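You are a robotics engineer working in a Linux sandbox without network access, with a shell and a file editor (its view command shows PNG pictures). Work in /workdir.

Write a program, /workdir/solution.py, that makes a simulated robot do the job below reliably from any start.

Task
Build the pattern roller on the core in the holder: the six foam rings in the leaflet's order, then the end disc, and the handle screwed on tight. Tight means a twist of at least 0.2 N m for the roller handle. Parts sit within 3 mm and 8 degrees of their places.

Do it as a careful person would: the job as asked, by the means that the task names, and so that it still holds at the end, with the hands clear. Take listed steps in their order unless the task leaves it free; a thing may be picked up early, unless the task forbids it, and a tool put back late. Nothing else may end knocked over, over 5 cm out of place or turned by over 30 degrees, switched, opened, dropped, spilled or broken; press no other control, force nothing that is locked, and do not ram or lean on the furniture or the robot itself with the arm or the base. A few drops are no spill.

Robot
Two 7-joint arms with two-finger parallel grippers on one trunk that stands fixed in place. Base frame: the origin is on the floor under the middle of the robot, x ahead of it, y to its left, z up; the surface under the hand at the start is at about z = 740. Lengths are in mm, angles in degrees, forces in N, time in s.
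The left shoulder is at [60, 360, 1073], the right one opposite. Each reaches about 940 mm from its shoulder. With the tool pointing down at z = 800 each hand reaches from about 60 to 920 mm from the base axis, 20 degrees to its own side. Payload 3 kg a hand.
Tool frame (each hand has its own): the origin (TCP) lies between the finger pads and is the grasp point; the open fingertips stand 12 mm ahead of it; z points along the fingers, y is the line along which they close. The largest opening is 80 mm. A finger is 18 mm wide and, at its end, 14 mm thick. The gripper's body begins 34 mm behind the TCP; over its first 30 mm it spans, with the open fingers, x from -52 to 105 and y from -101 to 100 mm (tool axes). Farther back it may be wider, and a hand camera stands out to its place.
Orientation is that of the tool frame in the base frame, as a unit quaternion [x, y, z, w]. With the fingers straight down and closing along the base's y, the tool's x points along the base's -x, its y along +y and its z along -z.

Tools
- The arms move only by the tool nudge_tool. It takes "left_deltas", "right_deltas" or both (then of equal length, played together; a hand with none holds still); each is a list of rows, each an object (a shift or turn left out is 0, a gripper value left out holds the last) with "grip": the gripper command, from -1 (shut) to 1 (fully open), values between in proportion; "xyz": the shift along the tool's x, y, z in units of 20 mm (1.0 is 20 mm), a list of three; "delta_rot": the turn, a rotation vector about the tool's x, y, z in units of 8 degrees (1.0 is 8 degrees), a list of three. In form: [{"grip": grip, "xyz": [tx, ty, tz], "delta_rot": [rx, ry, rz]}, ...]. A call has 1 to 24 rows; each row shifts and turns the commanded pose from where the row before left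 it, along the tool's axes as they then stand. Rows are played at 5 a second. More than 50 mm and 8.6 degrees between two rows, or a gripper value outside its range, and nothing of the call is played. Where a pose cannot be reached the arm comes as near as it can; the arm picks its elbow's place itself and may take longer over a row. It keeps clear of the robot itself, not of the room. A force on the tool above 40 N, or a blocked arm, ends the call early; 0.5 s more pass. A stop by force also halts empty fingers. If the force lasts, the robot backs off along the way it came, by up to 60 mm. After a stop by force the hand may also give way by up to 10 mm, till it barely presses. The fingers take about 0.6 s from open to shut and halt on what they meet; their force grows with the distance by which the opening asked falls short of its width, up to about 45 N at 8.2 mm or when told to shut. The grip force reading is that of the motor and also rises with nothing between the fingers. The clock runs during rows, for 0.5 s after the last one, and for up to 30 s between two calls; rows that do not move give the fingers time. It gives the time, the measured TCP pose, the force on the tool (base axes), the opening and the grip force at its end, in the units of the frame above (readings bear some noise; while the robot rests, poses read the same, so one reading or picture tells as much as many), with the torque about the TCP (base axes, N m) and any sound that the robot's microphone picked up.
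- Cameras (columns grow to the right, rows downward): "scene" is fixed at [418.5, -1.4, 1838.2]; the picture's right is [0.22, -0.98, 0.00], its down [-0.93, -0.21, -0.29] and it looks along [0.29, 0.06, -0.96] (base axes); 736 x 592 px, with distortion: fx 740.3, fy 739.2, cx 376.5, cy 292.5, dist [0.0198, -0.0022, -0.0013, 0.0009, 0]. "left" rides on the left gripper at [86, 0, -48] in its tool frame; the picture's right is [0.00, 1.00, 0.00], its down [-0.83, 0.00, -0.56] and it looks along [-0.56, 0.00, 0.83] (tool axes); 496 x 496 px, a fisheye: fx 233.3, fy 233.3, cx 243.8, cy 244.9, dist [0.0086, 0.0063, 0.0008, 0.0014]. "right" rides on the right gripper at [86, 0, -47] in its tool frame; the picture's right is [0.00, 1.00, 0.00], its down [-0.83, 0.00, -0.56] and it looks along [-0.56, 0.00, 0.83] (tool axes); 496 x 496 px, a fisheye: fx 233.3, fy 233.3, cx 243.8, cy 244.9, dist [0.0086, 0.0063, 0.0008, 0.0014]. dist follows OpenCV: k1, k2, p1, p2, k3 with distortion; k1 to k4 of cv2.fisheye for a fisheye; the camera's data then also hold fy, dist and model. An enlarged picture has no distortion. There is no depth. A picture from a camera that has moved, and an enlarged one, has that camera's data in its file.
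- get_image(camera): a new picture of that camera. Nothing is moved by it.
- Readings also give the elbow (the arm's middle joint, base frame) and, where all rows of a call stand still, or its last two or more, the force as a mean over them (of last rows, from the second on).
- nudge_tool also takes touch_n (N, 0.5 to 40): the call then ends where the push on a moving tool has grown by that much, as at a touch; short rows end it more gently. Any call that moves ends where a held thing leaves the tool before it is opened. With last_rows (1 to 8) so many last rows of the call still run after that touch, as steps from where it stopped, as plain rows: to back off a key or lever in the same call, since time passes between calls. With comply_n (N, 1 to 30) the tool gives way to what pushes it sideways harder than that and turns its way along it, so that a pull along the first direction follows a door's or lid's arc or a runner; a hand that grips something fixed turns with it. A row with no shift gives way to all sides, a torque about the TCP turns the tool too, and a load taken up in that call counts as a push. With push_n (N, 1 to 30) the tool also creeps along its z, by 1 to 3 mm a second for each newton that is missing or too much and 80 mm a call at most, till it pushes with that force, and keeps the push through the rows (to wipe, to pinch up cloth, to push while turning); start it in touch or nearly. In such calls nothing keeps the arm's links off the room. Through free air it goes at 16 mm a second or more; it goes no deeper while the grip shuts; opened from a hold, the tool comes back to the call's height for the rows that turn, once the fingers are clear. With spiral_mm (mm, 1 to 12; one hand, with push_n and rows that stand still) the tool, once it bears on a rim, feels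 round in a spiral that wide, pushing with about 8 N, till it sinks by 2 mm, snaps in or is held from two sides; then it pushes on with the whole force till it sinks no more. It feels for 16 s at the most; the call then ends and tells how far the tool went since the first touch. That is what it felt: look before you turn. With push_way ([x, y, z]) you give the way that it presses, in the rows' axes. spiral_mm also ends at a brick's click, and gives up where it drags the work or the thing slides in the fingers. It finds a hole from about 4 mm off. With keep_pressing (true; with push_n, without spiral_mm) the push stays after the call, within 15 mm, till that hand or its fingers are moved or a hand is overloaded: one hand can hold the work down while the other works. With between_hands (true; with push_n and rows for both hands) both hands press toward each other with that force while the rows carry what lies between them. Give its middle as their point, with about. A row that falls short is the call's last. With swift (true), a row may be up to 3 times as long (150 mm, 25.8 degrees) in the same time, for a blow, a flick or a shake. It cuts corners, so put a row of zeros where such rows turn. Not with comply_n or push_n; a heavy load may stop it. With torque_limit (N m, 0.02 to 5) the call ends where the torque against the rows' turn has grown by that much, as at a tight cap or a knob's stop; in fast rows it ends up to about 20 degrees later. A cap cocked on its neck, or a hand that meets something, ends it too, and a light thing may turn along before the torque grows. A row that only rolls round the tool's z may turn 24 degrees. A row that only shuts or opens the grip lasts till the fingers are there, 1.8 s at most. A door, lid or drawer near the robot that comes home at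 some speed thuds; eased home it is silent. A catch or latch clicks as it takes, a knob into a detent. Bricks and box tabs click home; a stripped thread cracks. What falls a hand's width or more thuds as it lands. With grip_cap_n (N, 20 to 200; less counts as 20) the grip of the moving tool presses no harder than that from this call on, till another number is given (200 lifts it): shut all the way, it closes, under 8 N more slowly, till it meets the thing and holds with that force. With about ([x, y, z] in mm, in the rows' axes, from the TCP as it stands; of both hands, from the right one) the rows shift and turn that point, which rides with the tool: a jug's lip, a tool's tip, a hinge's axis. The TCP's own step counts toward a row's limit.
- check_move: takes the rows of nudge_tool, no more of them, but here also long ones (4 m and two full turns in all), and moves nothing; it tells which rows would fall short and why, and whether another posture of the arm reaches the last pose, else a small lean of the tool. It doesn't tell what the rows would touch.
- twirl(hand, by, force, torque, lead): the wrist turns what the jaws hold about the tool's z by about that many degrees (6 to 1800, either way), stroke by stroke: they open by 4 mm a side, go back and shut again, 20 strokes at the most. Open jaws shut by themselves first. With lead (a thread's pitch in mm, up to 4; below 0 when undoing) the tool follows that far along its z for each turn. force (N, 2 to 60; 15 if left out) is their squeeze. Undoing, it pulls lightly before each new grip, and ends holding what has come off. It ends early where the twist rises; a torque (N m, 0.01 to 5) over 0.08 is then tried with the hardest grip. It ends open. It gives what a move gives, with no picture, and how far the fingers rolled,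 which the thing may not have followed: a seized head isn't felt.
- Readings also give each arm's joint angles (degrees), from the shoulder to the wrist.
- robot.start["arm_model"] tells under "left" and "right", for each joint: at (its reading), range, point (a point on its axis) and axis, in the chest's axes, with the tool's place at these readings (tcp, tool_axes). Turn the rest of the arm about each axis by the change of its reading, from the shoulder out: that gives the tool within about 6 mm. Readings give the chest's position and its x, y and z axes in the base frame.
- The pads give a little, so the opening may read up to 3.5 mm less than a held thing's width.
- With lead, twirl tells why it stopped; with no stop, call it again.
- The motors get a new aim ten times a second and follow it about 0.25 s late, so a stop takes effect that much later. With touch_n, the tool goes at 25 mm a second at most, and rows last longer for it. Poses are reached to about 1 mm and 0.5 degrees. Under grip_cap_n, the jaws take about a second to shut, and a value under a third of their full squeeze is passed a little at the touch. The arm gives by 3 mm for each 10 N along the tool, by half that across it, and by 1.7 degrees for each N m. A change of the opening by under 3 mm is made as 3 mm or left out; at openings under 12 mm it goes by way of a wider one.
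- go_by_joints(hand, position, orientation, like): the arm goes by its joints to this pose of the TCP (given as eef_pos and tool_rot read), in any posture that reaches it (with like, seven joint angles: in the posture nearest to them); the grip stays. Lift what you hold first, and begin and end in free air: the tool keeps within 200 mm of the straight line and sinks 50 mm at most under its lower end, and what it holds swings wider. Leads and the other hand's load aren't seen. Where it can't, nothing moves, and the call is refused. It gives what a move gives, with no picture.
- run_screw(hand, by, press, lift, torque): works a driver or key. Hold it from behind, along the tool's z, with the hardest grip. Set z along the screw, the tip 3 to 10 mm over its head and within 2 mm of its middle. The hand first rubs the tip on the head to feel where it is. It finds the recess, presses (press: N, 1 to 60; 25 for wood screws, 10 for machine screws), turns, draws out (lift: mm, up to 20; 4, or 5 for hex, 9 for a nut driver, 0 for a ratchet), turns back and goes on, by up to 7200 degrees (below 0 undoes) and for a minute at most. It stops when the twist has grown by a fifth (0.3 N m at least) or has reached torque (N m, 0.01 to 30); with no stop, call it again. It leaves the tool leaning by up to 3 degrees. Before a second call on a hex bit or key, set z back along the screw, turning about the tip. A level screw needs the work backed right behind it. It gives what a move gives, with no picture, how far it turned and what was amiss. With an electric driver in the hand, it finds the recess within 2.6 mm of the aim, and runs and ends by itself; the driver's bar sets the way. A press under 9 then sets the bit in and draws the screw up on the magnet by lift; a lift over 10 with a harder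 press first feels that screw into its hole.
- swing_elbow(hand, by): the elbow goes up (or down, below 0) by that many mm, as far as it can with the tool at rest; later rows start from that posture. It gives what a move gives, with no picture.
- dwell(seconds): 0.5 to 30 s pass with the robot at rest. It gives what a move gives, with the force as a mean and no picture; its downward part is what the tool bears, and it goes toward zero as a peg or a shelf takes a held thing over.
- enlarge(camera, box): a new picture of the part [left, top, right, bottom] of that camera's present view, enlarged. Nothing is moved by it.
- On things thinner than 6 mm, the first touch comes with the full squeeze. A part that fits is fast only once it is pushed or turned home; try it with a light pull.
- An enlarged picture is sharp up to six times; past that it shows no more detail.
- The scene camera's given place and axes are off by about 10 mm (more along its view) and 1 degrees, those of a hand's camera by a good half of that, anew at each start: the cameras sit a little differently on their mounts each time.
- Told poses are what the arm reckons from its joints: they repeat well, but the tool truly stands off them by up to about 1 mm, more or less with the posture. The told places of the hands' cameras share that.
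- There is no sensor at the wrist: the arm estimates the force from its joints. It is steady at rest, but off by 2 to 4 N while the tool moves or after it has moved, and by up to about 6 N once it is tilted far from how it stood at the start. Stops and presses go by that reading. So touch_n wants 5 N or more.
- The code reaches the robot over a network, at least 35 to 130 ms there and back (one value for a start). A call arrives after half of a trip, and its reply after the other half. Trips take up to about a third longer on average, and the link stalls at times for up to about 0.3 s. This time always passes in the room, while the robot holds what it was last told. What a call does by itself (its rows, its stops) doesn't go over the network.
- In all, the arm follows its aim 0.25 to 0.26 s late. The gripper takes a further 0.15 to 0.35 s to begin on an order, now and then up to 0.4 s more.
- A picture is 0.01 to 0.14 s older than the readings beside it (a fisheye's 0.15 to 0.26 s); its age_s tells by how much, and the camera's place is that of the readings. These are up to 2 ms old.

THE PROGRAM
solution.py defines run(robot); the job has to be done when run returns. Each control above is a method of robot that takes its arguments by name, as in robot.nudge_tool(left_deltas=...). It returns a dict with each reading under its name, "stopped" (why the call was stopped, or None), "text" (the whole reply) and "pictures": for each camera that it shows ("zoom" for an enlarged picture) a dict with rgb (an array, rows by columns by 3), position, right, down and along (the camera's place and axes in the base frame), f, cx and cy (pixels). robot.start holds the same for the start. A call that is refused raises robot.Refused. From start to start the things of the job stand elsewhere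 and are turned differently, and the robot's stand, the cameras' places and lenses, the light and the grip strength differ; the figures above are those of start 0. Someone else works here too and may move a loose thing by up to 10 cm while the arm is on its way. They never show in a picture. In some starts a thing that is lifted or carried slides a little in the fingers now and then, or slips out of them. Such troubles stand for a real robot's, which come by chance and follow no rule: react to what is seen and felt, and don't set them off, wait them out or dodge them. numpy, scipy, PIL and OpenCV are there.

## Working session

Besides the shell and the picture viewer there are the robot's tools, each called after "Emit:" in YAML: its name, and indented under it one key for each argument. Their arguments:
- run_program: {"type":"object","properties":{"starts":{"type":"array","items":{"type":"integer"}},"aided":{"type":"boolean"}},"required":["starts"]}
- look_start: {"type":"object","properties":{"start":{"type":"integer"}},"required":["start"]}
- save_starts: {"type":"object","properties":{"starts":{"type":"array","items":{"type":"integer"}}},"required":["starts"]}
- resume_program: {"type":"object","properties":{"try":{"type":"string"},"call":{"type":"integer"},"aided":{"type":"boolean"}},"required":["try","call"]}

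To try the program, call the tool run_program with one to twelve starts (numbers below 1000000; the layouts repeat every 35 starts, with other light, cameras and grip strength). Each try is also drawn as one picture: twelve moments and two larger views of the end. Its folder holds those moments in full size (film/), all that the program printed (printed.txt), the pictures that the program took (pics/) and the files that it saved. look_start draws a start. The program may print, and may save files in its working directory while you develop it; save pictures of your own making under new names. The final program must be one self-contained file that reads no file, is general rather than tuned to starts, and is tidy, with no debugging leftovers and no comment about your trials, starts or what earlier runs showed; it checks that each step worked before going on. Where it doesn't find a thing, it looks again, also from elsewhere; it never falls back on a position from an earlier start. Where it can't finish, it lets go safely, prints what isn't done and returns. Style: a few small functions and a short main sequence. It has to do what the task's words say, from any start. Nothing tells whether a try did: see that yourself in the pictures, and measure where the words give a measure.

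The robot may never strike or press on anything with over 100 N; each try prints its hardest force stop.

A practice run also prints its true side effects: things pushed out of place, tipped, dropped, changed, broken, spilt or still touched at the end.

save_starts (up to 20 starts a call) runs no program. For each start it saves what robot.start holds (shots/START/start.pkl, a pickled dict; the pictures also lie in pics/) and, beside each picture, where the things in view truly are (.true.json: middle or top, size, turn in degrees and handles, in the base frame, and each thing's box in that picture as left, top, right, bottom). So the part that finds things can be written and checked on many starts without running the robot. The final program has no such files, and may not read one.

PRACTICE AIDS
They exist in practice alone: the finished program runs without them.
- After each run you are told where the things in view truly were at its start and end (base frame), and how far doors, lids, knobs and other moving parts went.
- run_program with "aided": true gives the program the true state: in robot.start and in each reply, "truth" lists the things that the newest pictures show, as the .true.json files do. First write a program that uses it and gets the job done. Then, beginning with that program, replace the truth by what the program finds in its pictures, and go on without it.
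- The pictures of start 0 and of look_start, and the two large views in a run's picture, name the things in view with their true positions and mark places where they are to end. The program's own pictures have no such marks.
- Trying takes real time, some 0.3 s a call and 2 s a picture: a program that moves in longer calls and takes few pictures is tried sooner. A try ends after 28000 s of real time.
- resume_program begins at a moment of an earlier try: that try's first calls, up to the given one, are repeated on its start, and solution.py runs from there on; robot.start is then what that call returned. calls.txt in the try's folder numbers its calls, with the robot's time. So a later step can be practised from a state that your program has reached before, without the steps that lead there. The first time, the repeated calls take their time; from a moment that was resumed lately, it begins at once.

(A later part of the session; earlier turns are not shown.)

```bash
cd /workdir; awk '$2>400 && $2<700 && $4!="get_image" && $4!="enlarge" {printf "%s:%s:%s ", $1,$2,substr($4,1,2)} $2>400 && $2<700 && $4=="enlarge" {printf "[%s] ", $1}' runs/049_start432976/calls.txt; echo; cat runs/049_start432976/pics/056*.json | head -c 1200; cat dev/h_log.py | head -80; cat dev/brief.sh
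```

```text
229:406.6:nu 230:408.0:nu 231:410.2:nu 232:412.8:go 233:414.0:nu 234:415.2:nu [237] [240] [242] [244] 245:418.7:nu 246:421.1:go 247:432.5:nu [249] 250:434.3:nu [253] 254:436.4:nu 255:437.5:nu 256:441.5:nu 257:443.3:nu 258:444.7:nu 259:447.1:nu 260:449.8:go 261:451.0:nu 262:452.0:nu [265] [268] [270] [272] 273:455.6:nu 274:458.7:go 275:470.2:nu [277] 278:473.1:nu [281] 282:475.0:nu 283:477.3:nu 284:479.7:go 285:480.9:nu 286:482.1:nu 287:486.2:go 288:497.1:nu [290] 291:512.0:nu 292:516.1:go 293:517.3:nu 294:518.5:nu 295:521.7:go 296:533.3:nu 297:534.1:nu 298:537.3:nu 299:538.1:nu 300:540.6:nu 301:543.0:go 302:544.2:nu [305] [308] [310] [312] 313:547.7:nu 314:550.0:go 315:561.4:nu [317] 318:563.1:nu [321] 322:565.1:nu 323:567.3:nu 324:569.7:go 325:570.9:nu 326:572.1:nu 327:576.2:go 328:587.1:nu [330] 331:589.7:nu 332:593.8:go 333:595.0:nu 334:596.2:nu 335:598.7:go 336:610.0:nu 337:611.1:nu 338:614.5:nu 339:616.2:nu 340:618.8:nu 341:621.9:go 342:626.3:nu 343:627.5:nu 344:632.2:nu 345:635.2:nu 346:636.7:nu 347:639.0:nu 348:640.4:nu 349:643.5:nu 350:644.7:nu 351:646.5:nu 352:649.3:go 353:650.5:nu 354:651.9:nu [357] [360] [362] [364] 365:655.4:nu 366:658.6:go 367:670.1:nu [369] 370:671.6:nu 371:675.0:nu 372:676.8:nu 373:679.4:nu 374:681.2:go 375:685.8:nu 376:687.0:nu 377:691.6:nu 378:695.8:nu 379:696.8:nu 380:698.7:nu 
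{"position": [375.6, 462.7, 1175.5], "right": [0.6408, 0.7677, -0.0014], "down": [0.4533, -0.377, 0.8077], "along": [0.6195, -0.5182, -0.5896], "f": 233.3, "cx": 243.8, "cy": 244.9, "fy": 233.3, "dist": [0.0086, 0.0063, 0.0008, 0.0014], "model": "fisheye", "age_s": 0.232}
# ---- logging harness
import builtins, pickle, time, traceback
np.set_printoptions(suppress=True,precision=1,linewidth=200)
TRUE={}; CLOCK=[0]; SAVED=[]; VERB=1
NAMES={'red':'dotted','orange':'barred','yellow':'starred','green':'chequered','blue':'speckled','purple':'diamond','end':'disc','handle':'handle','core':'core'}
def tru(name):
    for k,t in TRUE.items():
        if NAMES[name.split()[0]] in k: return t
def err(name,pose):
    t=tru(name)
    if t is None: return '?'
    m=90 if name!='handle' else 360 if pose[4] else 60
    return np.r_[pose[:3]-t['centre'],(pose[3]+180*bool(pose[4])-t['yaw']+m/2)%m-m/2]
LOG=open('log.txt','w')
def log(*a): builtins.print('%4.0f'%CLOCK[0],*a,file=LOG,flush=True)
REPLIES=[]
def swivel(side,reply):
    S=SHOULDER[side]; E=np.array(reply[side+'_elbow']); R=Rotation.from_quat(reply[side+'_tool_rot']).as_matrix()
    W=np.array(reply[side+'_eef_pos'])-207*R[:,2]; line=unit(W-S); up=unit(UP-line*line[2]); lat=np.cross(up,line)*np.sign(S[1])
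    return np.degrees(np.arctan2((E-S)@lat,(E-S)@up))
class Spy:
    def __init__(s,r):
        s.r=r; s.start=r.start; s.Refused=r.Refused; s.see(r.start)
    def see(s,reply):
        for t in reply.get('truth') or []: TRUE[t['name']]=t
        CLOCK[0]=reply.get('clock',CLOCK[0])
    def __getattr__(s,n):
        def f(**k):
            try: reply=getattr(s.r,n)(**k)
            except s.Refused as e: log('   REFUSED',n,k,e); raise
            s.see(reply)
            if 'sound' in reply['text']: log('   SOUND',[l for l in reply['text'].split('\n') if 'sound' in l])
            for side in SHOULDER:
                if side+'_elbow' in reply and (k.get('hand')==side or side+'_deltas' in k):
                    sw=swivel(side,reply); REPLIES.append((CLOCK[0],n,side,{a:b for a,b in k.items() if 'deltas' not in a},len(k.get(side+'_deltas',[])),sw,{a:b for a,b in reply.items() if a.startswith(side) or a in('text','stopped')}))
                    if 'leant' in reply['text']: log('   LEANT',[l for l in reply['text'].split('\n') if 'leant' in l])
            if reply.get('stopped') and not (k.get('touch_n')==10 and 'as was asked' in reply['stopped']) or n=='twirl':
                side=k.get('hand') or ('left' if 'left_deltas' in k else 'right')
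                log('   ',n,side,{a:b for a,b in k.items() if 'deltas' not in a and a not in('hand','push_way')},'->',(reply['stopped'] or '').replace('the force on the tool changed by as much as was asked','TOUCH').split('; the commanded')[0].split('hand): ')[-1][:100],np.array(reply[side+'_eef_pos']),'F',np.array(reply[side+'_contact_force']),reply.get('fingers rolled',''))
            return reply
        return f
def wrap(name,after):
    f=globals()[name]
    def g(*a,**k):
        r=f(*a,**k); after(r,*a,**k); return r
    globals()[name]=g
LAST=[]
def _fit(r,picture,shape,pose,spread): LAST.append((r,picture,shape,pose,spread,__import__('sys')._getframe(2).f_code.co_name,dict(TRUE),CLOCK[0]))
wrap('fit',_fit)
_fp=fit_plate
def fit_plate(picture,near,turn):
    n=len(LAST); r=_fp(picture,near,turn); del LAST[n:]; LAST.append((r,picture,PLATE,near,(7,7,0,turn,0,0),__import__('sys')._getframe(1).f_code.co_name,dict(TRUE),CLOCK[0])); return r
wrap('find_core',lambda r,arms:log('core',r,'err',err('core',r)[[0,1,3]] if tru('core') else '?','supports',[round(float(l[0][1]),2) for l in LAST],'cam',[a.camera_shift for a in arms]))
def _id(r,picture,part,near):
    if r[0] is None or __import__('sys')._getframe(2).f_code.co_name=='identify': return
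    close=__import__('sys')._getframe(2).f_code.co_name=='close_look'; e=err(part.name,r[0]); odd=part is not HANDLE and (r[0][4] or r[0][2]>TABLE+part.height/2+1)
    if close or r[1]>.5: log('  ODD' if odd and r[1]>.55 else '  identify','close' if close else 'far',part.name,r[0][:5],'sup %.2f'%r[1],'err',e)
wrap('identify',_id)
def _seated(r,picture,core,part,z):
    t=tru(part.name)
    if t and r!=(abs(t['centre'][2]-z)<6) and abs(t['centre'][2]-927)+abs(z-947)>3 and (r or picture['position'][0]<400 and t['centre'][2]!=986): log('  seated WRONG',part.name,z,r,'true z',t['centre'][2],'from',picture['position'])
wrap('shows',_seated)
wrap('survey',lambda r,arms,core,in_place:log('DONE %d'%len(in_place),r and r.part.name))
def fmt(p): return None if p is None else '%s %s room %.0f pick %s put %s'%(p.arm.side[0],p.action.__name__,p.room,change(0,p.pick).round().astype(int).tolist(),change(0,p.put).round().astype(int).tolist())
wrap('choose',lambda r,arms,scene:log('  plan',fmt(r)))
wrap('approach',lambda r,arms,scene:r[1] or log('  approach FAILED',scene.part.name))
def _rw(r,picture,pose):
    if pose[4]:
        toward=unit(picture['position']-pose[:3])@frame(pose)[:,2]
        circles=np.array([prism(12,radius,35*np.sign(toward)) for radius in (1.5,8)])
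        m,a=np.median(sample(picture,logged(picture),placed(circles,pose)).mean(-1),1)
        log('  identify end: toward %.2f contrast %.2f dist %.0f'%(toward,a-m,np.linalg.norm(picture['position']-pose[:3])),'before',err('handle',pose)[3].round() if tru('handle') else '?','after',err('handle',r)[3].round() if tru('handle') else '?')
wrap('right_way_round',_rw)
PROBES=[]
_probe=Arm.probe
def probe(self,start,depth):
    r=_probe(self,start,depth); PROBES.append(self.pose[2]); return r
Arm.probe=probe
_thread=thread_on
#!/bin/bash
# brief.sh run...: the unusual lines of a log
for r in "$@"; do f=/workdir/runs/$r/log.txt; echo "== $r: $(grep -c 'DONE' $f) rounds; probes $(grep thread_on $f | sed 's/.*\] \([0-9]*\) gap.*/\1/' | tr '\n' ' '); twirls $(grep twirl $f | awk '{printf int($NF)" "}'); $(grep -c dragged $f) drags; $(grep -c REFUSED $f) refused; core $(grep -o 'err \[[^]]*\] supp' $f | sed 's/  */ /g; s/ supp//'); $(tail -1 $f)"
grep -v "REFUSED go_by\|identify\|plan . [a-z_]* room \([4-9]\|1[0-9]\|2[0-9]\) \|DONE\|real\|swivel\|TIGHT\|thread_on True\|twirl\| core \[\|dragged\|TOUCH \[ *[0-9.]* *[-0-9.]* *7[0-9][0-9]\|set_down \[[-0-9. ]\{0,36\}\] gap 2[5-9]\|set_down.* gap \(0.0\|42.[0-9]\)" $f | sed 's/  */ /g; s/{.position.*} //' | cut -c1-170 | head -${N:-16}; done
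```

```bash
cd /workdir; mkdir -p /tmp/v; python3 - <<'E'
from PIL import Image, ImageDraw
import glob
d='runs/049_start432976/pics/'
fs=[]
for n in (244,249,251,253,272,277,279,281,290,312,317,319,321,330):
    fs+=glob.glob(d+'%03d_*.png'%n)[:1]
W=280
im=Image.new('RGB',(W*5,W*3))
for i,f in enumerate(fs):
    t=Image.open(f).convert('RGB').resize((W,W)); ImageDraw.Draw(t).text((4,4),f.split('/')[-1],fill=(255,255,0)); im.paste(t,(i%5*W,i//5*W))
im.save('/tmp/v/a.png')
E
```

```text
(no output)
```

View /tmp/v/a.png

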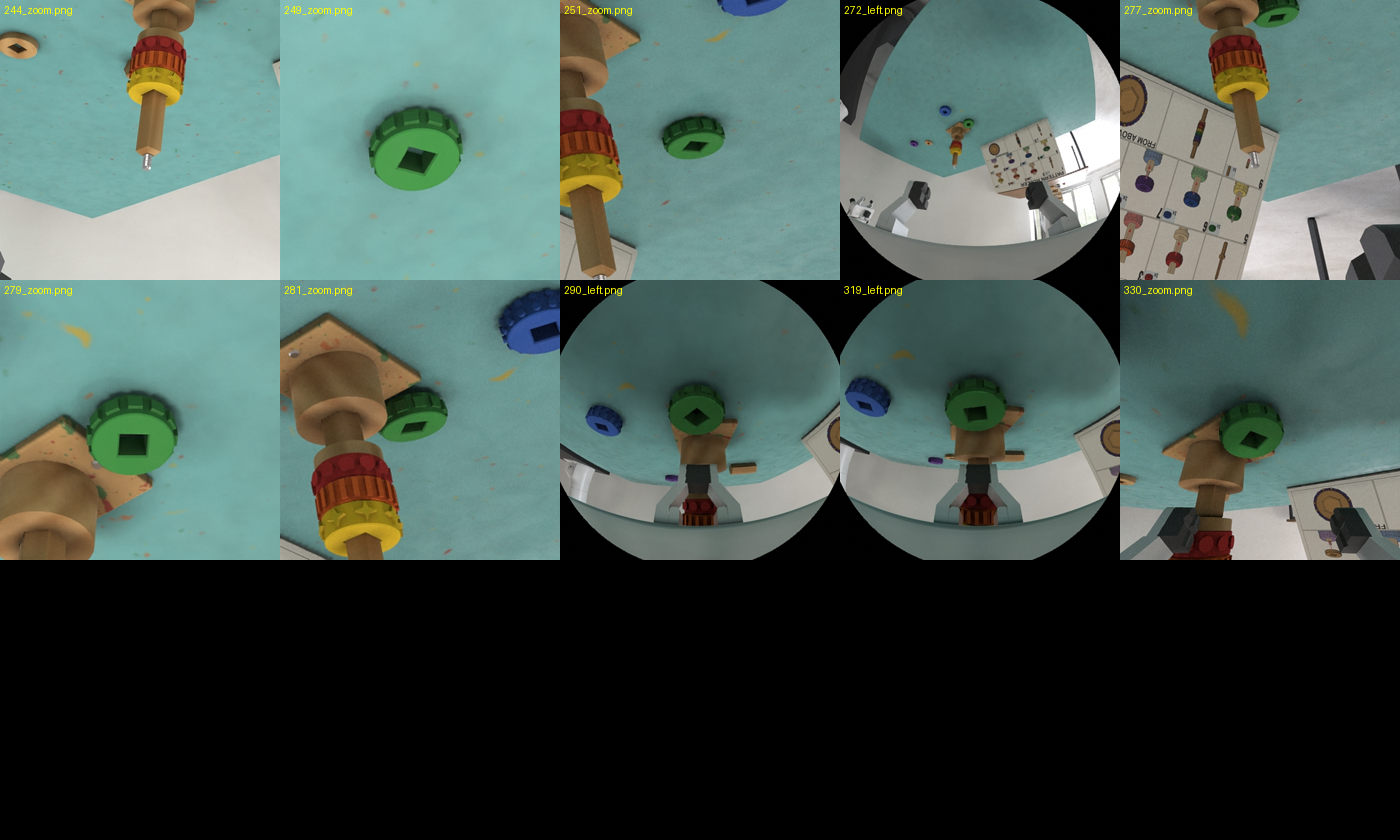

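```bash
cd /workdir; ls runs/049_start432976/pics | grep png | awk -F_ '$1>=225 && $1<=370' | tr '\n' ' '; echo; awk '$1>=225 && $1<=370 && ($4=="get_image"||$4=="enlarge") {printf "%s:%s ", $1,substr($4,1,3)}' runs/049_start432976/calls.txt; echo; sed -n 80,200p dev/h_log.py; cat dev/build.sh
```

```text
225_zoom.png 242_left.png 243_left.png 244_zoom.png 245_right.png 246_right.png 247_zoom.png 248_left.png 249_zoom.png 250_right.png 251_zoom.png 256_left.png 257_zoom.png 272_left.png 273_left.png 274_zoom.png 275_right.png 276_right.png 277_zoom.png 278_left.png 279_zoom.png 280_right.png 281_zoom.png 286_left.png 287_zoom.png 289_left.png 290_left.png 291_zoom.png 301_left.png 302_left.png 303_zoom.png 304_right.png 305_right.png 306_zoom.png 307_left.png 308_zoom.png 309_right.png 310_zoom.png 315_left.png 316_zoom.png 318_left.png 319_left.png 320_zoom.png 329_right.png 330_zoom.png 345_left.png 346_left.png 347_zoom.png 348_right.png 349_right.png 350_zoom.png 351_left.png 352_zoom.png 353_right.png 354_zoom.png 358_left.png 359_zoom.png 361_left.png 362_left.png 363_zoom.png 
235:get 236:get 237:enl 238:get 239:get 240:enl 241:get 242:enl 243:get 244:enl 248:get 249:enl 251:get 252:get 253:enl 263:get 264:get 265:enl 266:get 267:get 268:enl 269:get 270:enl 271:get 272:enl 276:get 277:enl 279:get 280:get 281:enl 289:get 290:enl 303:get 304:get 305:enl 306:get 307:get 308:enl 309:get 310:enl 311:get 312:enl 316:get 317:enl 319:get 320:get 321:enl 329:get 330:enl 355:get 356:get 357:enl 358:get 359:get 360:enl 361:get 362:enl 363:get 364:enl 368:get 369:enl 
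_thread=thread_on
def thread_on(arm,part,put):
    PROBES.clear(); arm.robot.get_image(camera='left' if arm.side=='right' else 'right'); t,c=tru(part.name),tru('core')
    off=t and c and np.r_[np.array(t['centre'])-change(put,arm.pose)[:3]-[*c['centre'][:2],part.release],(t['yaw']-change(put,arm.pose)[3]-c['yaw']+45)%90-45,t['tilt']]
    r=_thread(arm,part,put); home=PROBES.pop(0)-6 if part is HANDLE else put[2]
    log('  thread_on',r,part.name,arm.side[0],'lean %.0f'%put[4],'true off',off,'gauge %.1f'%(home-put[2]),'probes',(np.array(PROBES)-home)[:14],len(PROBES),'gap',arm.gap)
    return r
wrap('take',lambda r,part,plan:r or log('  take FAILED',change(plan.pick,plan.arm.pose),'gap',plan.arm.gap))
wrap('set_down',lambda r,arm,part,*poses:log('  set_down',change(poses[0],arm.pose),'gap',arm.gap))
_drag=drag
def drag(part,plan):
    t0=tru(part.name); _drag(part,plan); plan.arm.robot.get_image(camera=plan.arm.side); log('  dragged',change(plan.put,plan.arm.pose),'wanted',(plan.put-plan.pick)[:2],'moved',np.subtract(tru(part.name)['centre'],t0['centre']) if t0 else '?')
wrap('screw_tight',lambda r,arms,core:log('TIGHT'))
_run=run
def run(robot):
    t=time.time()
    try: _run(Spy(robot))
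    except Exception: log(traceback.format_exc()); builtins.print(traceback.format_exc()[-300:])
    pickle.dump(REPLIES,open('replies.pkl','wb')); log('swivel range',*[(s,np.round([f([r[5] for r in REPLIES if r[2]==s]) for f in (min,max)])) for s in SHOULDER])
    pickle.dump([l for l in LAST if l[5] not in('identify',)],open('fits.pkl','wb'))
    log('real %.0f s'%(time.time()-t))
#!/bin/bash
# build.sh [harness ...]: solution.py = dev/sol.py + harnesses
cd /workdir; cat dev/sol.py "$@" > solution.py; python3 -c "import ast;ast.parse(open('solution.py').read())"
```

```bash
cd /workdir; cat > dev/sheet.py <<'E'
"""sheet.py RUN N... : a contact sheet of a try's pictures"""
import sys,glob
from PIL import Image, ImageDraw
d='/workdir/runs/%s/pics/'%sys.argv[1]
fs=[f for n in sys.argv[2:] for f in glob.glob(d+'%03d_*.png'%int(n))[:1]]
W=280
im=Image.new('RGB',(W*min(5,len(fs)),W*((len(fs)+4)//5)))
for i,f in enumerate(fs):
    t=Image.open(f).convert('RGB').resize((W,W)); ImageDraw.Draw(t).text((4,4),f.split('/')[-1],fill=(255,255,0)); im.paste(t,(i%5*W,i//5*W))
im.save('/tmp/v/a.png')
E
python3 dev/sheet.py 049_start432976 248 256 257 272 287 291 303 306 316 320
```

```text
(no output)
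```

View /tmp/v/a.png

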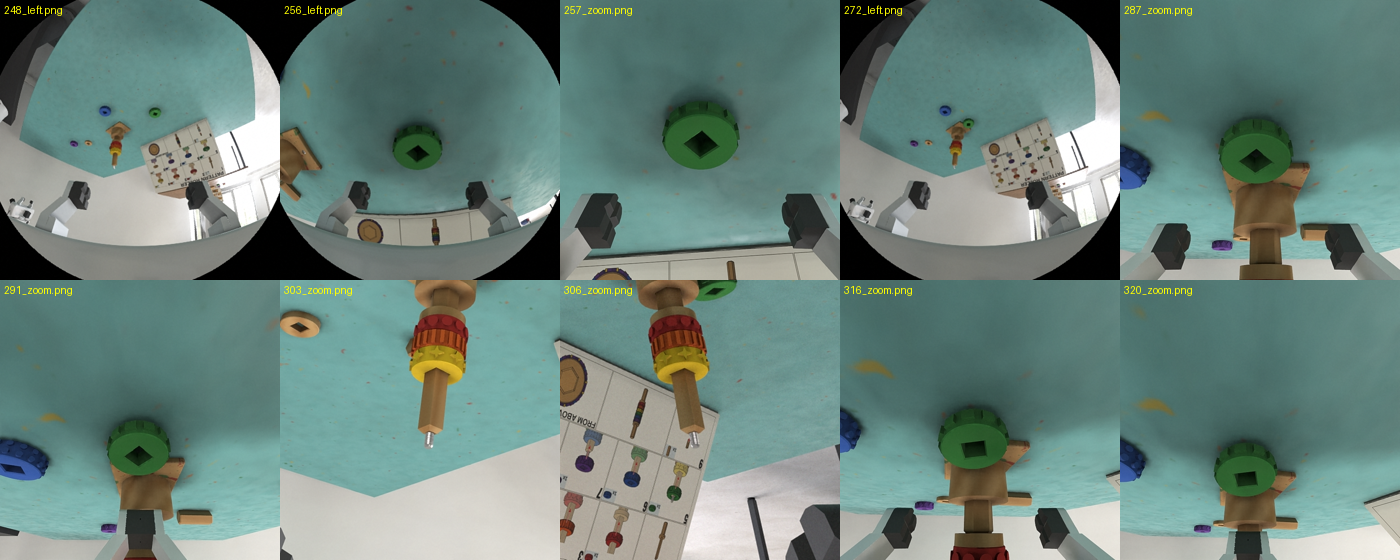

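Emit:
run_program:
  starts: [243078,973412,12245,95887,189118,949683,678437,864284,197128,706727,362566,479585]
  aided: false

```text
start 243078: the program ran to its end; ended at 851 s after 413 calls; force stops 0; side effects: none; picture: runs/050_start243078/film.png
truly, at the start (base frame, mm): dotted foam ring middle [553.0, 168.0, 749.0], turned -175.0 degrees; barred foam ring middle [727.0, -22.0, 749.0], turned -150.0 degrees; starred foam ring middle [785.0, 67.0, 749.0], turned 27.0 degrees; chequered foam ring middle [745.0, 373.0, 749.0], turned 48.0 degrees; speckled foam ring middle [469.0, 140.0, 749.0], turned -35.0 degrees; diamond foam ring middle [632.0, -187.0, 749.0], turned 95.0 degrees; end disc middle [494.0, -115.0, 745.0], turned 100.0 degrees; roller handle middle [659.0, 259.0, 753.0], turned -98.0 degrees; roller core middle [660.0, 150.0, 852.0], turned -90.0 degrees
truly, at the end (base frame, mm): dotted foam ring middle [660.0, 150.0, 837.0], turned 180.0 degrees; barred foam ring middle [660.0, 150.0, 855.0], turned 180.0 degrees; starred foam ring middle [660.0, 150.0, 873.0], turned -90.0 degrees; chequered foam ring middle [660.0, 150.0, 891.0], turned 90.0 degrees; speckled foam ring middle [660.0, 150.0, 909.0], turned 0.0 degrees; diamond foam ring middle [660.0, 150.0, 927.0], turned -90.0 degrees; end disc middle [660.0, 150.0, 941.0], turned 89.0 degrees; roller handle middle [660.0, 150.0, 981.0], turned -29.0 degrees

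start 973412: the program ran to its end; ended at 695 s after 337 calls; force stops 0; side effects: none; picture: runs/050_start973412/film.png
truly, at the start (base frame, mm): dotted foam ring middle [602.0, -153.0, 749.0], turned -56.0 degrees; barred foam ring middle [547.0, 34.0, 749.0], turned 94.0 degrees; starred foam ring middle [445.0, -206.0, 749.0], turned -91.0 degrees; chequered foam ring middle [522.0, 215.0, 749.0], turned 60.0 degrees; speckled foam ring middle [723.0, -176.0, 749.0], turned 84.0 degrees; diamond foam ring middle [769.0, -42.0, 749.0], turned -40.0 degrees; end disc middle [466.0, -17.0, 745.0], turned 107.0 degrees; roller handle middle [671.0, 208.0, 753.0], turned -153.0 degrees; roller core middle [660.0, -50.0, 852.0], turned -90.0 degrees
truly, at the end (base frame, mm): dotted foam ring middle [660.0, -50.0, 837.0], turned -91.0 degrees; barred foam ring middle [660.0, -50.0, 855.0], turned 89.0 degrees; starred foam ring middle [660.0, -50.0, 873.0], turned -91.0 degrees; chequered foam ring middle [660.0, -50.0, 891.0], turned 89.0 degrees; speckled foam ring middle [660.0, -50.0, 909.0], turned 88.0 degrees; diamond foam ring middle [660.0, -50.0, 927.0], turned -2.0 degrees; end disc middle [660.0, -50.0, 941.0], turned 88.0 degrees; roller handle middle [660.0, -50.0, 981.0], turned -25.0 degrees

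start 12245: the program ran to its end; ended at 730 s after 358 calls; force stops 0; side effects: none; picture: runs/050_start12245/film.png
truly, at the start (base frame, mm): dotted foam ring middle [770.0, 204.0, 749.0], turned 72.0 degrees; barred foam ring middle [759.0, -2.0, 749.0], turned -99.0 degrees; starred foam ring middle [552.0, 182.0, 749.0], turned -86.0 degrees; chequered foam ring middle [700.0, 341.0, 749.0], turned -17.0 degrees; speckled foam ring middle [683.0, 452.0, 749.0], turned 119.0 degrees; diamond foam ring middle [695.0, -206.0, 749.0], turned -14.0 degrees; end disc middle [628.0, 80.0, 745.0], turned 106.0 degrees; roller handle middle [675.0, 247.0, 753.0], turned -111.0 degrees; roller core middle [710.0, 100.0, 852.0], turned -90.0 degrees
truly, at the end (base frame, mm): dotted foam ring middle [710.0, 100.0, 837.0], turned 90.0 degrees; barred foam ring middle [710.0, 100.0, 855.0], turned -180.0 degrees; starred foam ring middle [710.0, 100.0, 873.0], turned -90.0 degrees; chequered foam ring middle [710.0, 100.0, 891.0], turned -90.0 degrees; speckled foam ring middle [710.0, 100.0, 909.0], turned 90.0 degrees; diamond foam ring middle [710.0, 100.0, 927.0], turned 180.0 degrees; end disc middle [710.0, 100.0, 941.0], turned 90.0 degrees; roller handle middle [710.0, 100.0, 981.0], turned -27.0 degrees

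start 95887: the program ran to its end; ended at 789 s after 404 calls; force stops 0; side effects: none; picture: runs/050_start95887/film.png
truly, at the start (base frame, mm): dotted foam ring middle [511.0, -47.0, 749.0], turned -131.0 degrees; barred foam ring middle [805.0, 210.0, 749.0], turned 137.0 degrees; starred foam ring middle [462.0, 150.0, 749.0], turned 143.0 degrees; chequered foam ring middle [610.0, 475.0, 749.0], turned 93.0 degrees; speckled foam ring middle [555.0, 166.0, 749.0], turned -134.0 degrees; diamond foam ring middle [696.0, 79.0, 749.0], turned 131.0 degrees; end disc middle [893.0, 142.0, 745.0], turned -107.0 degrees; roller handle middle [664.0, 359.0, 753.0], turned 95.0 degrees; roller core middle [660.0, 200.0, 852.0], turned -90.0 degrees
truly, at the end (base frame, mm): dotted foam ring middle [660.0, 200.0, 837.0], turned -93.0 degrees; barred foam ring middle [660.0, 200.0, 855.0], turned 87.0 degrees; starred foam ring middle [660.0, 200.0, 873.0], turned 177.0 degrees; chequered foam ring middle [660.0, 200.0, 891.0], turned 87.0 degrees; speckled foam ring middle [660.0, 200.0, 909.0], turned -93.0 degrees; diamond foam ring middle [660.0, 200.0, 927.0], turned 87.0 degrees; end disc middle [660.0, 200.0, 941.0], turned -94.0 degrees; roller handle middle [660.0, 200.0, 981.0], turned -26.0 degrees; roller core middle [660.0, 200.0, 852.0], turned -93.0 degrees

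start 189118: the program ran to its end; ended at 951 s after 468 calls; force stops 0; side effects: none; picture: runs/050_start189118/film.png
truly, at the start (base frame, mm): dotted foam ring middle [625.0, -82.0, 749.0], turned 157.0 degrees; barred foam ring middle [676.0, 406.0, 749.0], turned -12.0 degrees; starred foam ring middle [786.0, 41.0, 749.0], turned 8.0 degrees; chequered foam ring middle [565.0, 55.0, 749.0], turned -2.0 degrees; speckled foam ring middle [530.0, 248.0, 749.0], turned -91.0 degrees; diamond foam ring middle [497.0, -169.0, 749.0], turned -11.0 degrees; end disc middle [678.0, 190.0, 745.0], turned -48.0 degrees; roller handle middle [693.0, 302.0, 753.0], turned 117.0 degrees; roller core middle [660.0, 50.0, 852.0], turned -90.0 degrees
truly, at the end (base frame, mm): dotted foam ring middle [660.0, 50.0, 837.0], turned 88.0 degrees; barred foam ring middle [660.0, 50.0, 855.0], turned -92.0 degrees; starred foam ring middle [660.0, 50.0, 873.0], turned -94.0 degrees; chequered foam ring middle [660.0, 50.0, 891.0], turned -3.0 degrees; speckled foam ring middle [660.0, 50.0, 909.0], turned -93.0 degrees; diamond foam ring middle [660.0, 50.0, 927.0], turned -3.0 degrees; end disc middle [660.0, 50.0, 941.0], turned -94.0 degrees; roller handle middle [660.0, 50.0, 981.0], turned -28.0 degrees

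start 949683: the program ran to its end; ended at 811 s after 371 calls; force stops 0; side effects: none; picture: runs/050_start949683/film.png
truly, at the start (base frame, mm): dotted foam ring middle [750.0, -57.0, 749.0], turned -30.0 degrees; barred foam ring middle [622.0, 315.0, 749.0], turned -140.0 degrees; starred foam ring middle [701.0, -250.0, 749.0], turned 69.0 degrees; chequered foam ring middle [840.0, -23.0, 749.0], turned -136.0 degrees; speckled foam ring middle [602.0, -150.0, 749.0], turned -103.0 degrees; diamond foam ring middle [509.0, 71.0, 749.0], turned 123.0 degrees; end disc middle [835.0, -184.0, 745.0], turned -146.0 degrees; roller handle middle [641.0, 164.0, 753.0], turned -75.0 degrees; roller core middle [660.0, 0.0, 852.0], turned -90.0 degrees
truly, at the end (base frame, mm): dotted foam ring middle [660.0, 0.0, 837.0], turned -1.0 degrees; barred foam ring middle [660.0, 0.0, 855.0], turned 179.0 degrees; starred foam ring middle [660.0, 0.0, 873.0], turned -91.0 degrees; chequered foam ring middle [660.0, 0.0, 891.0], turned -91.0 degrees; speckled foam ring middle [660.0, 0.0, 909.0], turned -91.0 degrees; diamond foam ring middle [660.0, 0.0, 927.0], turned 88.0 degrees; end disc middle [660.0, 0.0, 941.0], turned 178.0 degrees; roller handle middle [660.0, 0.0, 981.0], turned -117.0 degrees

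start 678437: the program ran to its end; ended at 1077 s after 496 calls; force stops 0; side effects: none; picture: runs/050_start678437/film.png
truly, at the start (base frame, mm): dotted foam ring middle [516.0, -92.0, 749.0], turned 97.0 degrees; barred foam ring middle [714.0, 188.0, 749.0], turned 63.0 degrees; starred foam ring middle [847.0, 205.0, 749.0], turned -7.0 degrees; chequered foam ring middle [648.0, 447.0, 749.0], turned -69.0 degrees; speckled foam ring middle [806.0, 317.0, 749.0], turned -39.0 degrees; diamond foam ring middle [799.0, 29.0, 749.0], turned -136.0 degrees; end disc middle [609.0, -219.0, 745.0], turned 131.0 degrees; roller handle middle [552.0, 106.0, 753.0], turned -26.0 degrees; roller core middle [710.0, 100.0, 852.0], turned -90.0 degrees
truly, at the end (base frame, mm): dotted foam ring middle [710.0, 99.0, 837.0], turned 90.0 degrees; barred foam ring middle [710.0, 99.0, 855.0], turned -180.0 degrees; starred foam ring middle [710.0, 100.0, 873.0], turned 0.0 degrees; chequered foam ring middle [710.0, 100.0, 891.0], turned -90.0 degrees; speckled foam ring middle [710.0, 100.0, 909.0], turned 0.0 degrees; diamond foam ring middle [710.0, 100.0, 927.0], turned 180.0 degrees; end disc middle [710.0, 100.0, 941.0], turned 0.0 degrees; roller handle middle [710.0, 100.0, 981.0], turned -33.0 degrees

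start 864284: the program ran to its end; ended at 836 s after 406 calls; force stops 0; side effects: none; picture: runs/050_start864284/film.png
truly, at the start (base frame, mm): dotted foam ring middle [742.0, -41.0, 749.0], turned 121.0 degrees; barred foam ring middle [862.0, 311.0, 749.0], turned -15.0 degrees; starred foam ring middle [789.0, -172.0, 749.0], turned 177.0 degrees; chequered foam ring middle [684.0, 82.0, 749.0], turned -76.0 degrees; speckled foam ring middle [736.0, 336.0, 749.0], turned 145.0 degrees; diamond foam ring middle [840.0, 13.0, 749.0], turned 1.0 degrees; end disc middle [530.0, -80.0, 745.0], turned 133.0 degrees; roller handle middle [837.0, 211.0, 753.0], turned 11.0 degrees; roller core middle [760.0, 50.0, 852.0], turned -90.0 degrees
truly, at the end (base frame, mm): dotted foam ring middle [760.0, 50.0, 837.0], turned 91.0 degrees; barred foam ring middle [760.0, 50.0, 855.0], turned 1.0 degrees; starred foam ring middle [760.0, 50.0, 873.0], turned -179.0 degrees; chequered foam ring middle [760.0, 50.0, 891.0], turned 1.0 degrees; speckled foam ring middle [760.0, 50.0, 909.0], turned 90.0 degrees; diamond foam ring middle [760.0, 50.0, 927.0], turned -90.0 degrees; end disc middle [760.0, 50.0, 941.0], turned -180.0 degrees; roller handle middle [760.0, 50.0, 981.0], turned -27.0 degrees

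start 197128: the program ran to its end; ended at 796 s after 388 calls; force stops 0; side effects: none; picture: runs/050_start197128/film.png
truly, at the start (base frame, mm): dotted foam ring middle [650.0, -254.0, 749.0], turned -47.0 degrees; barred foam ring middle [763.0, -169.0, 749.0], turned 25.0 degrees; starred foam ring middle [827.0, 78.0, 749.0], turned 101.0 degrees; chequered foam ring middle [565.0, 32.0, 749.0], turned -153.0 degrees; speckled foam ring middle [746.0, 292.0, 749.0], turned 110.0 degrees; diamond foam ring middle [621.0, -154.0, 749.0], turned 177.0 degrees; end disc middle [804.0, -65.0, 745.0], turned -29.0 degrees; roller handle middle [791.0, 170.0, 753.0], turned -47.0 degrees; roller core middle [710.0, 50.0, 852.0], turned -90.0 degrees
truly, at the end (base frame, mm): dotted foam ring middle [710.0, 50.0, 837.0], turned 0.0 degrees; barred foam ring middle [710.0, 50.0, 855.0], turned 0.0 degrees; starred foam ring middle [710.0, 50.0, 873.0], turned 180.0 degrees; chequered foam ring middle [710.0, 50.0, 891.0], turned 179.0 degrees; speckled foam ring middle [710.0, 50.0, 909.0], turned 89.0 degrees; diamond foam ring middle [710.0, 50.0, 927.0], turned 178.0 degrees; end disc middle [710.0, 50.0, 941.0], turned -92.0 degrees; roller handle middle [710.0, 50.0, 981.0], turned -25.0 degrees

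start 706727: the program ran to its end; ended at 696 s after 352 calls; force stops 0; side effects: none; picture: runs/050_start706727/film.png
truly, at the start (base frame, mm): dotted foam ring middle [518.0, 43.0, 749.0], turned 50.0 degrees; barred foam ring middle [799.0, 74.0, 749.0], turned -128.0 degrees; starred foam ring middle [764.0, -46.0, 749.0], turned 103.0 degrees; chequered foam ring middle [682.0, 355.0, 749.0], turned -137.0 degrees; speckled foam ring middle [564.0, -96.0, 749.0], turned -151.0 degrees; diamond foam ring middle [817.0, -138.0, 749.0], turned -8.0 degrees; end disc middle [708.0, -225.0, 745.0], turned 41.0 degrees; roller handle middle [577.0, 248.0, 753.0], turned 124.0 degrees; roller core middle [660.0, 0.0, 852.0], turned -90.0 degrees
truly, at the end (base frame, mm): dotted foam ring middle [660.0, 0.0, 837.0], turned 91.0 degrees; barred foam ring middle [660.0, 0.0, 855.0], turned -179.0 degrees; starred foam ring middle [660.0, 0.0, 873.0], turned -179.0 degrees; chequered foam ring middle [660.0, 0.0, 891.0], turned -180.0 degrees; speckled foam ring middle [660.0, 0.0, 909.0], turned -179.0 degrees; diamond foam ring middle [660.0, 0.0, 927.0], turned 1.0 degrees; end disc middle [660.0, 0.0, 941.0], turned 0.0 degrees; roller handle middle [660.0, 0.0, 981.0], turned -116.0 degrees

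start 362566: the program ran to its end; ended at 734 s after 349 calls; force stops 0; side effects: none; picture: runs/050_start362566/film.png
truly, at the start (base frame, mm): dotted foam ring middle [663.0, -240.0, 749.0], turned -162.0 degrees; barred foam ring middle [574.0, 182.0, 749.0], turned 122.0 degrees; starred foam ring middle [625.0, 18.0, 749.0], turned 79.0 degrees; chequered foam ring middle [797.0, 31.0, 749.0], turned -48.0 degrees; speckled foam ring middle [748.0, 474.0, 749.0], turned 23.0 degrees; diamond foam ring middle [605.0, -152.0, 749.0], turned 151.0 degrees; end disc middle [736.0, 150.0, 745.0], turned -134.0 degrees; roller handle middle [676.0, 386.0, 753.0], turned 79.0 degrees; roller core middle [660.0, 100.0, 852.0], turned -90.0 degrees
truly, at the end (base frame, mm): dotted foam ring middle [660.0, 100.0, 837.0], turned 178.0 degrees; barred foam ring middle [660.0, 100.0, 855.0], turned 178.0 degrees; starred foam ring middle [660.0, 100.0, 873.0], turned -2.0 degrees; chequered foam ring middle [660.0, 100.0, 891.0], turned -2.0 degrees; speckled foam ring middle [660.0, 100.0, 909.0], turned -2.0 degrees; diamond foam ring middle [660.0, 100.0, 927.0], turned 177.0 degrees; end disc middle [660.0, 100.0, 941.0], turned -93.0 degrees; roller handle middle [660.0, 100.0, 981.0], turned -95.0 degrees

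start 479585: the program ran to its end; ended at 786 s after 382 calls; force stops 0; side effects: none; picture: runs/050_start479585/film.png
truly, at the start (base frame, mm): dotted foam ring middle [792.0, -106.0, 749.0], turned 42.0 degrees; barred foam ring middle [748.0, 283.0, 749.0], turned -84.0 degrees; starred foam ring middle [519.0, -206.0, 749.0], turned 162.0 degrees; chequered foam ring middle [834.0, 229.0, 749.0], turned 124.0 degrees; speckled foam ring middle [537.0, 128.0, 749.0], turned -123.0 degrees; diamond foam ring middle [800.0, 96.0, 749.0], turned 87.0 degrees; end disc middle [668.0, -160.0, 745.0], turned -97.0 degrees; roller handle middle [662.0, 202.0, 753.0], turned -86.0 degrees; roller core middle [710.0, 50.0, 852.0], turned -90.0 degrees
truly, at the end (base frame, mm): dotted foam ring middle [710.0, 50.0, 837.0], turned 87.0 degrees; barred foam ring middle [710.0, 50.0, 855.0], turned -93.0 degrees; starred foam ring middle [710.0, 50.0, 873.0], turned 87.0 degrees; chequered foam ring middle [710.0, 50.0, 891.0], turned 177.0 degrees; speckled foam ring middle [710.0, 50.0, 909.0], turned -93.0 degrees; diamond foam ring middle [710.0, 50.0, 927.0], turned -93.0 degrees; end disc middle [710.0, 50.0, 941.0], turned -93.0 degrees; roller handle middle [710.0, 50.0, 981.0], turned -29.0 degrees
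```

```bash
cd /workdir; for r in runs/050_start*; do echo "$r: $(awk '{if($4=="twirl") printf "%.0f ", $2-t; t=$2}' $r/calls.txt)"; done; cat runs/050_start*/printed.txt
```

```text
runs/050_start12245: 67 47 15 
runs/050_start189118: 69 57 15 
runs/050_start197128: 68 47 16 
runs/050_start243078: 70 48 13 
runs/050_start362566: 69 47 16 
runs/050_start479585: 68 48 14 
runs/050_start678437: 68 47 15 
runs/050_start706727: 66 36 12 
runs/050_start864284: 69 48 13 
runs/050_start949683: 67 37 40 
runs/050_start95887: 69 49 16 
runs/050_start973412: 65 50 15 
```

```bash
cd /workdir; for r in runs/045_* runs/046_* runs/048_*; do s=${r##*start}; echo "$r L$((s%35)): $(grep twirl $r/log.txt | awk '{printf int($NF)" "}') | $(grep 'thread_on True handle' $r/log.txt | sed 's/  */ /g' | cut -c1-90)"; done; grep twirl runs/045_start106/log.txt | cut -c1-260; tail -12 runs/050_start362566/calls.txt
```

```text
runs/045_start106 L1: 1140 364 44  |  609 thread_on True handle l lean 0 true off [ 0.2 -1.2 -0.1 1.9 1. ] gauge -0.4 probes [ 
runs/045_start107 L2: 1130 322 42  |  517 thread_on True handle l lean 0 true off [ 1.2 -0.5 -0.3 0.3 0. ] gauge -0.8 probes [0
runs/045_start108 L3: 1140 351 44  |  604 thread_on True handle l lean 0 true off [ 0.2 -0.9 0.2 -2.1 0. ] gauge -0.5 probes [0
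runs/045_start109 L4: 1130 364 44  |  655 thread_on True handle l lean 0 true off [ 0.7 -1.1 0. -0.3 0. ] gauge -0.2 probes [ 6
runs/045_start112 L7: 970 492 2  |  598 thread_on True handle r lean 0 true off [-0.8 -0.5 0.3 -3.2 1. ] gauge -0.4 probes [6
runs/045_start113 L8: 1130 364 102  |  629 thread_on True handle l lean 0 true off [ 0.8 -1. 0. 0. 0. ] gauge -0.5 probes [6.1 5
runs/045_start114 L9: 1130 364 8  |  532 thread_on True handle l lean 0 true off [-0. 0.1 -0.2 -2.1 0. ] gauge -0.2 probes [0.
runs/045_start115 L10: 1120 332 2  |  716 thread_on True handle l lean 0 true off [ 0.9 1.2 0. -1.8 0. ] gauge 0.0 probes [0.2]
runs/045_start118 L13: 1140 312 2  |  600 thread_on True handle l lean 0 true off [-0.5 1.2 -0.4 0.1 1. ] gauge -0.1 probes [0.
runs/045_start119 L14: 970 498 42  |  558 thread_on True handle l lean 0 true off [-0.4 -1. 0.1 -1.2 1. ] gauge -0.2 probes [-0
runs/045_start130 L25: 1120 364 2  |  687 thread_on True handle l lean 0 true off [0.7 0.9 0.3 0.8 0. ] gauge -1.1 probes [0.3]
runs/045_start134 L29: 1120 364 8  |  737 thread_on True handle l lean 0 true off [ 1. -0.7 -0.1 0.9 0. ] gauge 0.1 probes [-0.
runs/046_start122 L17: 1130 481 1  | 1506 thread_on True handle r lean 0 true off [ 1.3 0.9 0.4 -2. 0. ] gauge -0.4 probes [6. 
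runs/046_start123 L18: 990 483 42  |  759 thread_on True handle r lean 0 true off [-0.6 0.9 0. 1.1 0. ] gauge -0.3 probes [0.1]
runs/046_start124 L19: 970 491 8  |  568 thread_on True handle r lean 0 true off [ -0.8 0.5 0.3 -29.9 0. ] gauge -0.3 probes [
runs/046_start125 L20: 970 492 42  |  541 thread_on True handle l lean 0 true off [ 0.3 -1.4 -0.9 -29.6 0. ] gauge 0.1 probes [
runs/046_start126 L21: 1140 344 2  |  712 thread_on True handle l lean 0 true off [-1.5 -1.2 -0.7 0. 0. ] gauge 0.2 probes [ 5.
runs/046_start128 L23: 980 492 42  |  642 thread_on True handle r lean 0 true off [ 0.5 0.1 -0.9 27.9 0. ] gauge 0.2 probes [0.
runs/046_start129 L24: 1120 332 8  |  722 thread_on True handle l lean 0 true off [-2.5 0.7 0.5 37.1 1. ] gauge -1.0 probes [5.
runs/046_start132 L27: 980 482 46  |  538 thread_on True handle l lean 0 true off [-0.9 0.2 -0.1 -1. 0. ] gauge 0.1 probes [0.]
runs/046_start133 L28: 970 498 42  |  684 thread_on True handle r lean 0 true off [ 0.1 -0.3 0.2 0.7 0. ] gauge -0.8 probes [0.
runs/046_start135 L30: 1130 364 41  |  697 thread_on True handle l lean 0 true off [ 1.3 -1.8 -0.4 0.9 0. ] gauge -0.1 probes [ 
runs/046_start136 L31: 1130 364 2  |  616 thread_on True handle l lean 0 true off [-1.8 1. 0. -1.7 0. ] gauge -0.8 probes [0.] 
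runs/046_start137 L32: 1130 370 38  |  939 thread_on True handle l lean 0 true off [ 0.3 -0.6 0.3 1.1 0. ] gauge -0.3 probes [0.
runs/048_start138 L33: 1120 365 1  |  631 thread_on True handle l lean 0 true off [-0.7 -1.3 0.7 -0. 0. ] gauge -0.7 probes [6.
runs/048_start139 L34: 1140 312 2  |  781 thread_on True handle l lean 0 true off [ 0.1 1.2 0.2 -0.8 0. ] gauge -0.6 probes [5.
runs/048_start140 L0: 950 500 2  |  598 thread_on True handle l lean 0 true off [ 0.4 0.6 -0.3 0.3 1. ] gauge 0.2 probes [-0.
runs/048_start145 L5: 1140 312 44  |  718 thread_on True handle l lean 0 true off [-2.8 1.3 -0.8 9.7 1. ] gauge 0.2 probes [ 6.
runs/048_start151 L11: 980 492 2  |  638 thread_on True handle r lean 0 true off [ 0.1 -0. 0.1 -2.1 0. ] gauge -0.3 probes [0.
runs/048_start152 L12: 1130 340 2  |  727 thread_on True handle l lean 0 true off [ -3. -2.3 0.2 -44. 1. ] gauge -0.1 probes [5
runs/048_start157 L17: 1130 364 46  |  621 thread_on True handle r lean 0 true off [-1.3 1.7 -0.4 -1.9 0. ] gauge 0.1 probes [-0
runs/048_start158 L18: 990 488 42  |  584 thread_on True handle r lean 0 true off [-0.5 -0.5 0.6 2.1 0. ] gauge -0.4 probes [0.
runs/048_start162 L22: 1110 312 42  |  630 thread_on True handle l lean 0 true off [ 2.3 -0.5 -0.4 -4.9 0. ] gauge -0.3 probes [
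runs/048_start163 L23: 980 492 44  |  608 thread_on True handle r lean 0 true off [-0. -0.7 -0.1 2.4 0. ] gauge -0.3 probes [-0
runs/048_start172 L32: 1130 364 37  |  694 thread_on True handle l lean 0 true off [-1.5 0.4 -0.1 0.3 1. ] gauge 0.3 probes [6. 
runs/048_start200 L25: 1120 395 42  |  755 thread_on True handle l lean 0 true off [-1.3 1.7 -0.1 -7. 0. ] gauge -0.3 probes [ 5
 697     twirl left {'by': 1800, 'force': 20, 'torque': 0.4, 'lead': 1.25} ->  [ 659.5   99.6 1006. ] F [0.6 2.4 0.3] 1140.0
 754     twirl left {'by': 1800, 'force': 20, 'torque': 0.4, 'lead': 1.25} -> the twist at the wrist rose to the torque asked for [ 660.6   98.9 1005.5] F [-0.1  0.7  0.2] 364.0
 770     twirl left {'by': 1800, 'force': 20, 'torque': 0.4, 'lead': 1.25} -> the twist at the wrist rose to the torque asked for [ 659.7   98.6 1005.9] F [ 0.   1.  -0.9] 44.0
338 588.8 s go_by_joints
339 592.7 s nudge_tool
340 593.7 s nudge_tool
341 662.4 s twirl
342 663.4 s nudge_tool
343 710.3 s twirl
344 711.4 s nudge_tool
345 727.0 s twirl
346 728.5 s nudge_tool
347 731.1 s go_by_joints
348 732.4 s nudge_tool
349 733.6 s nudge_tool
```

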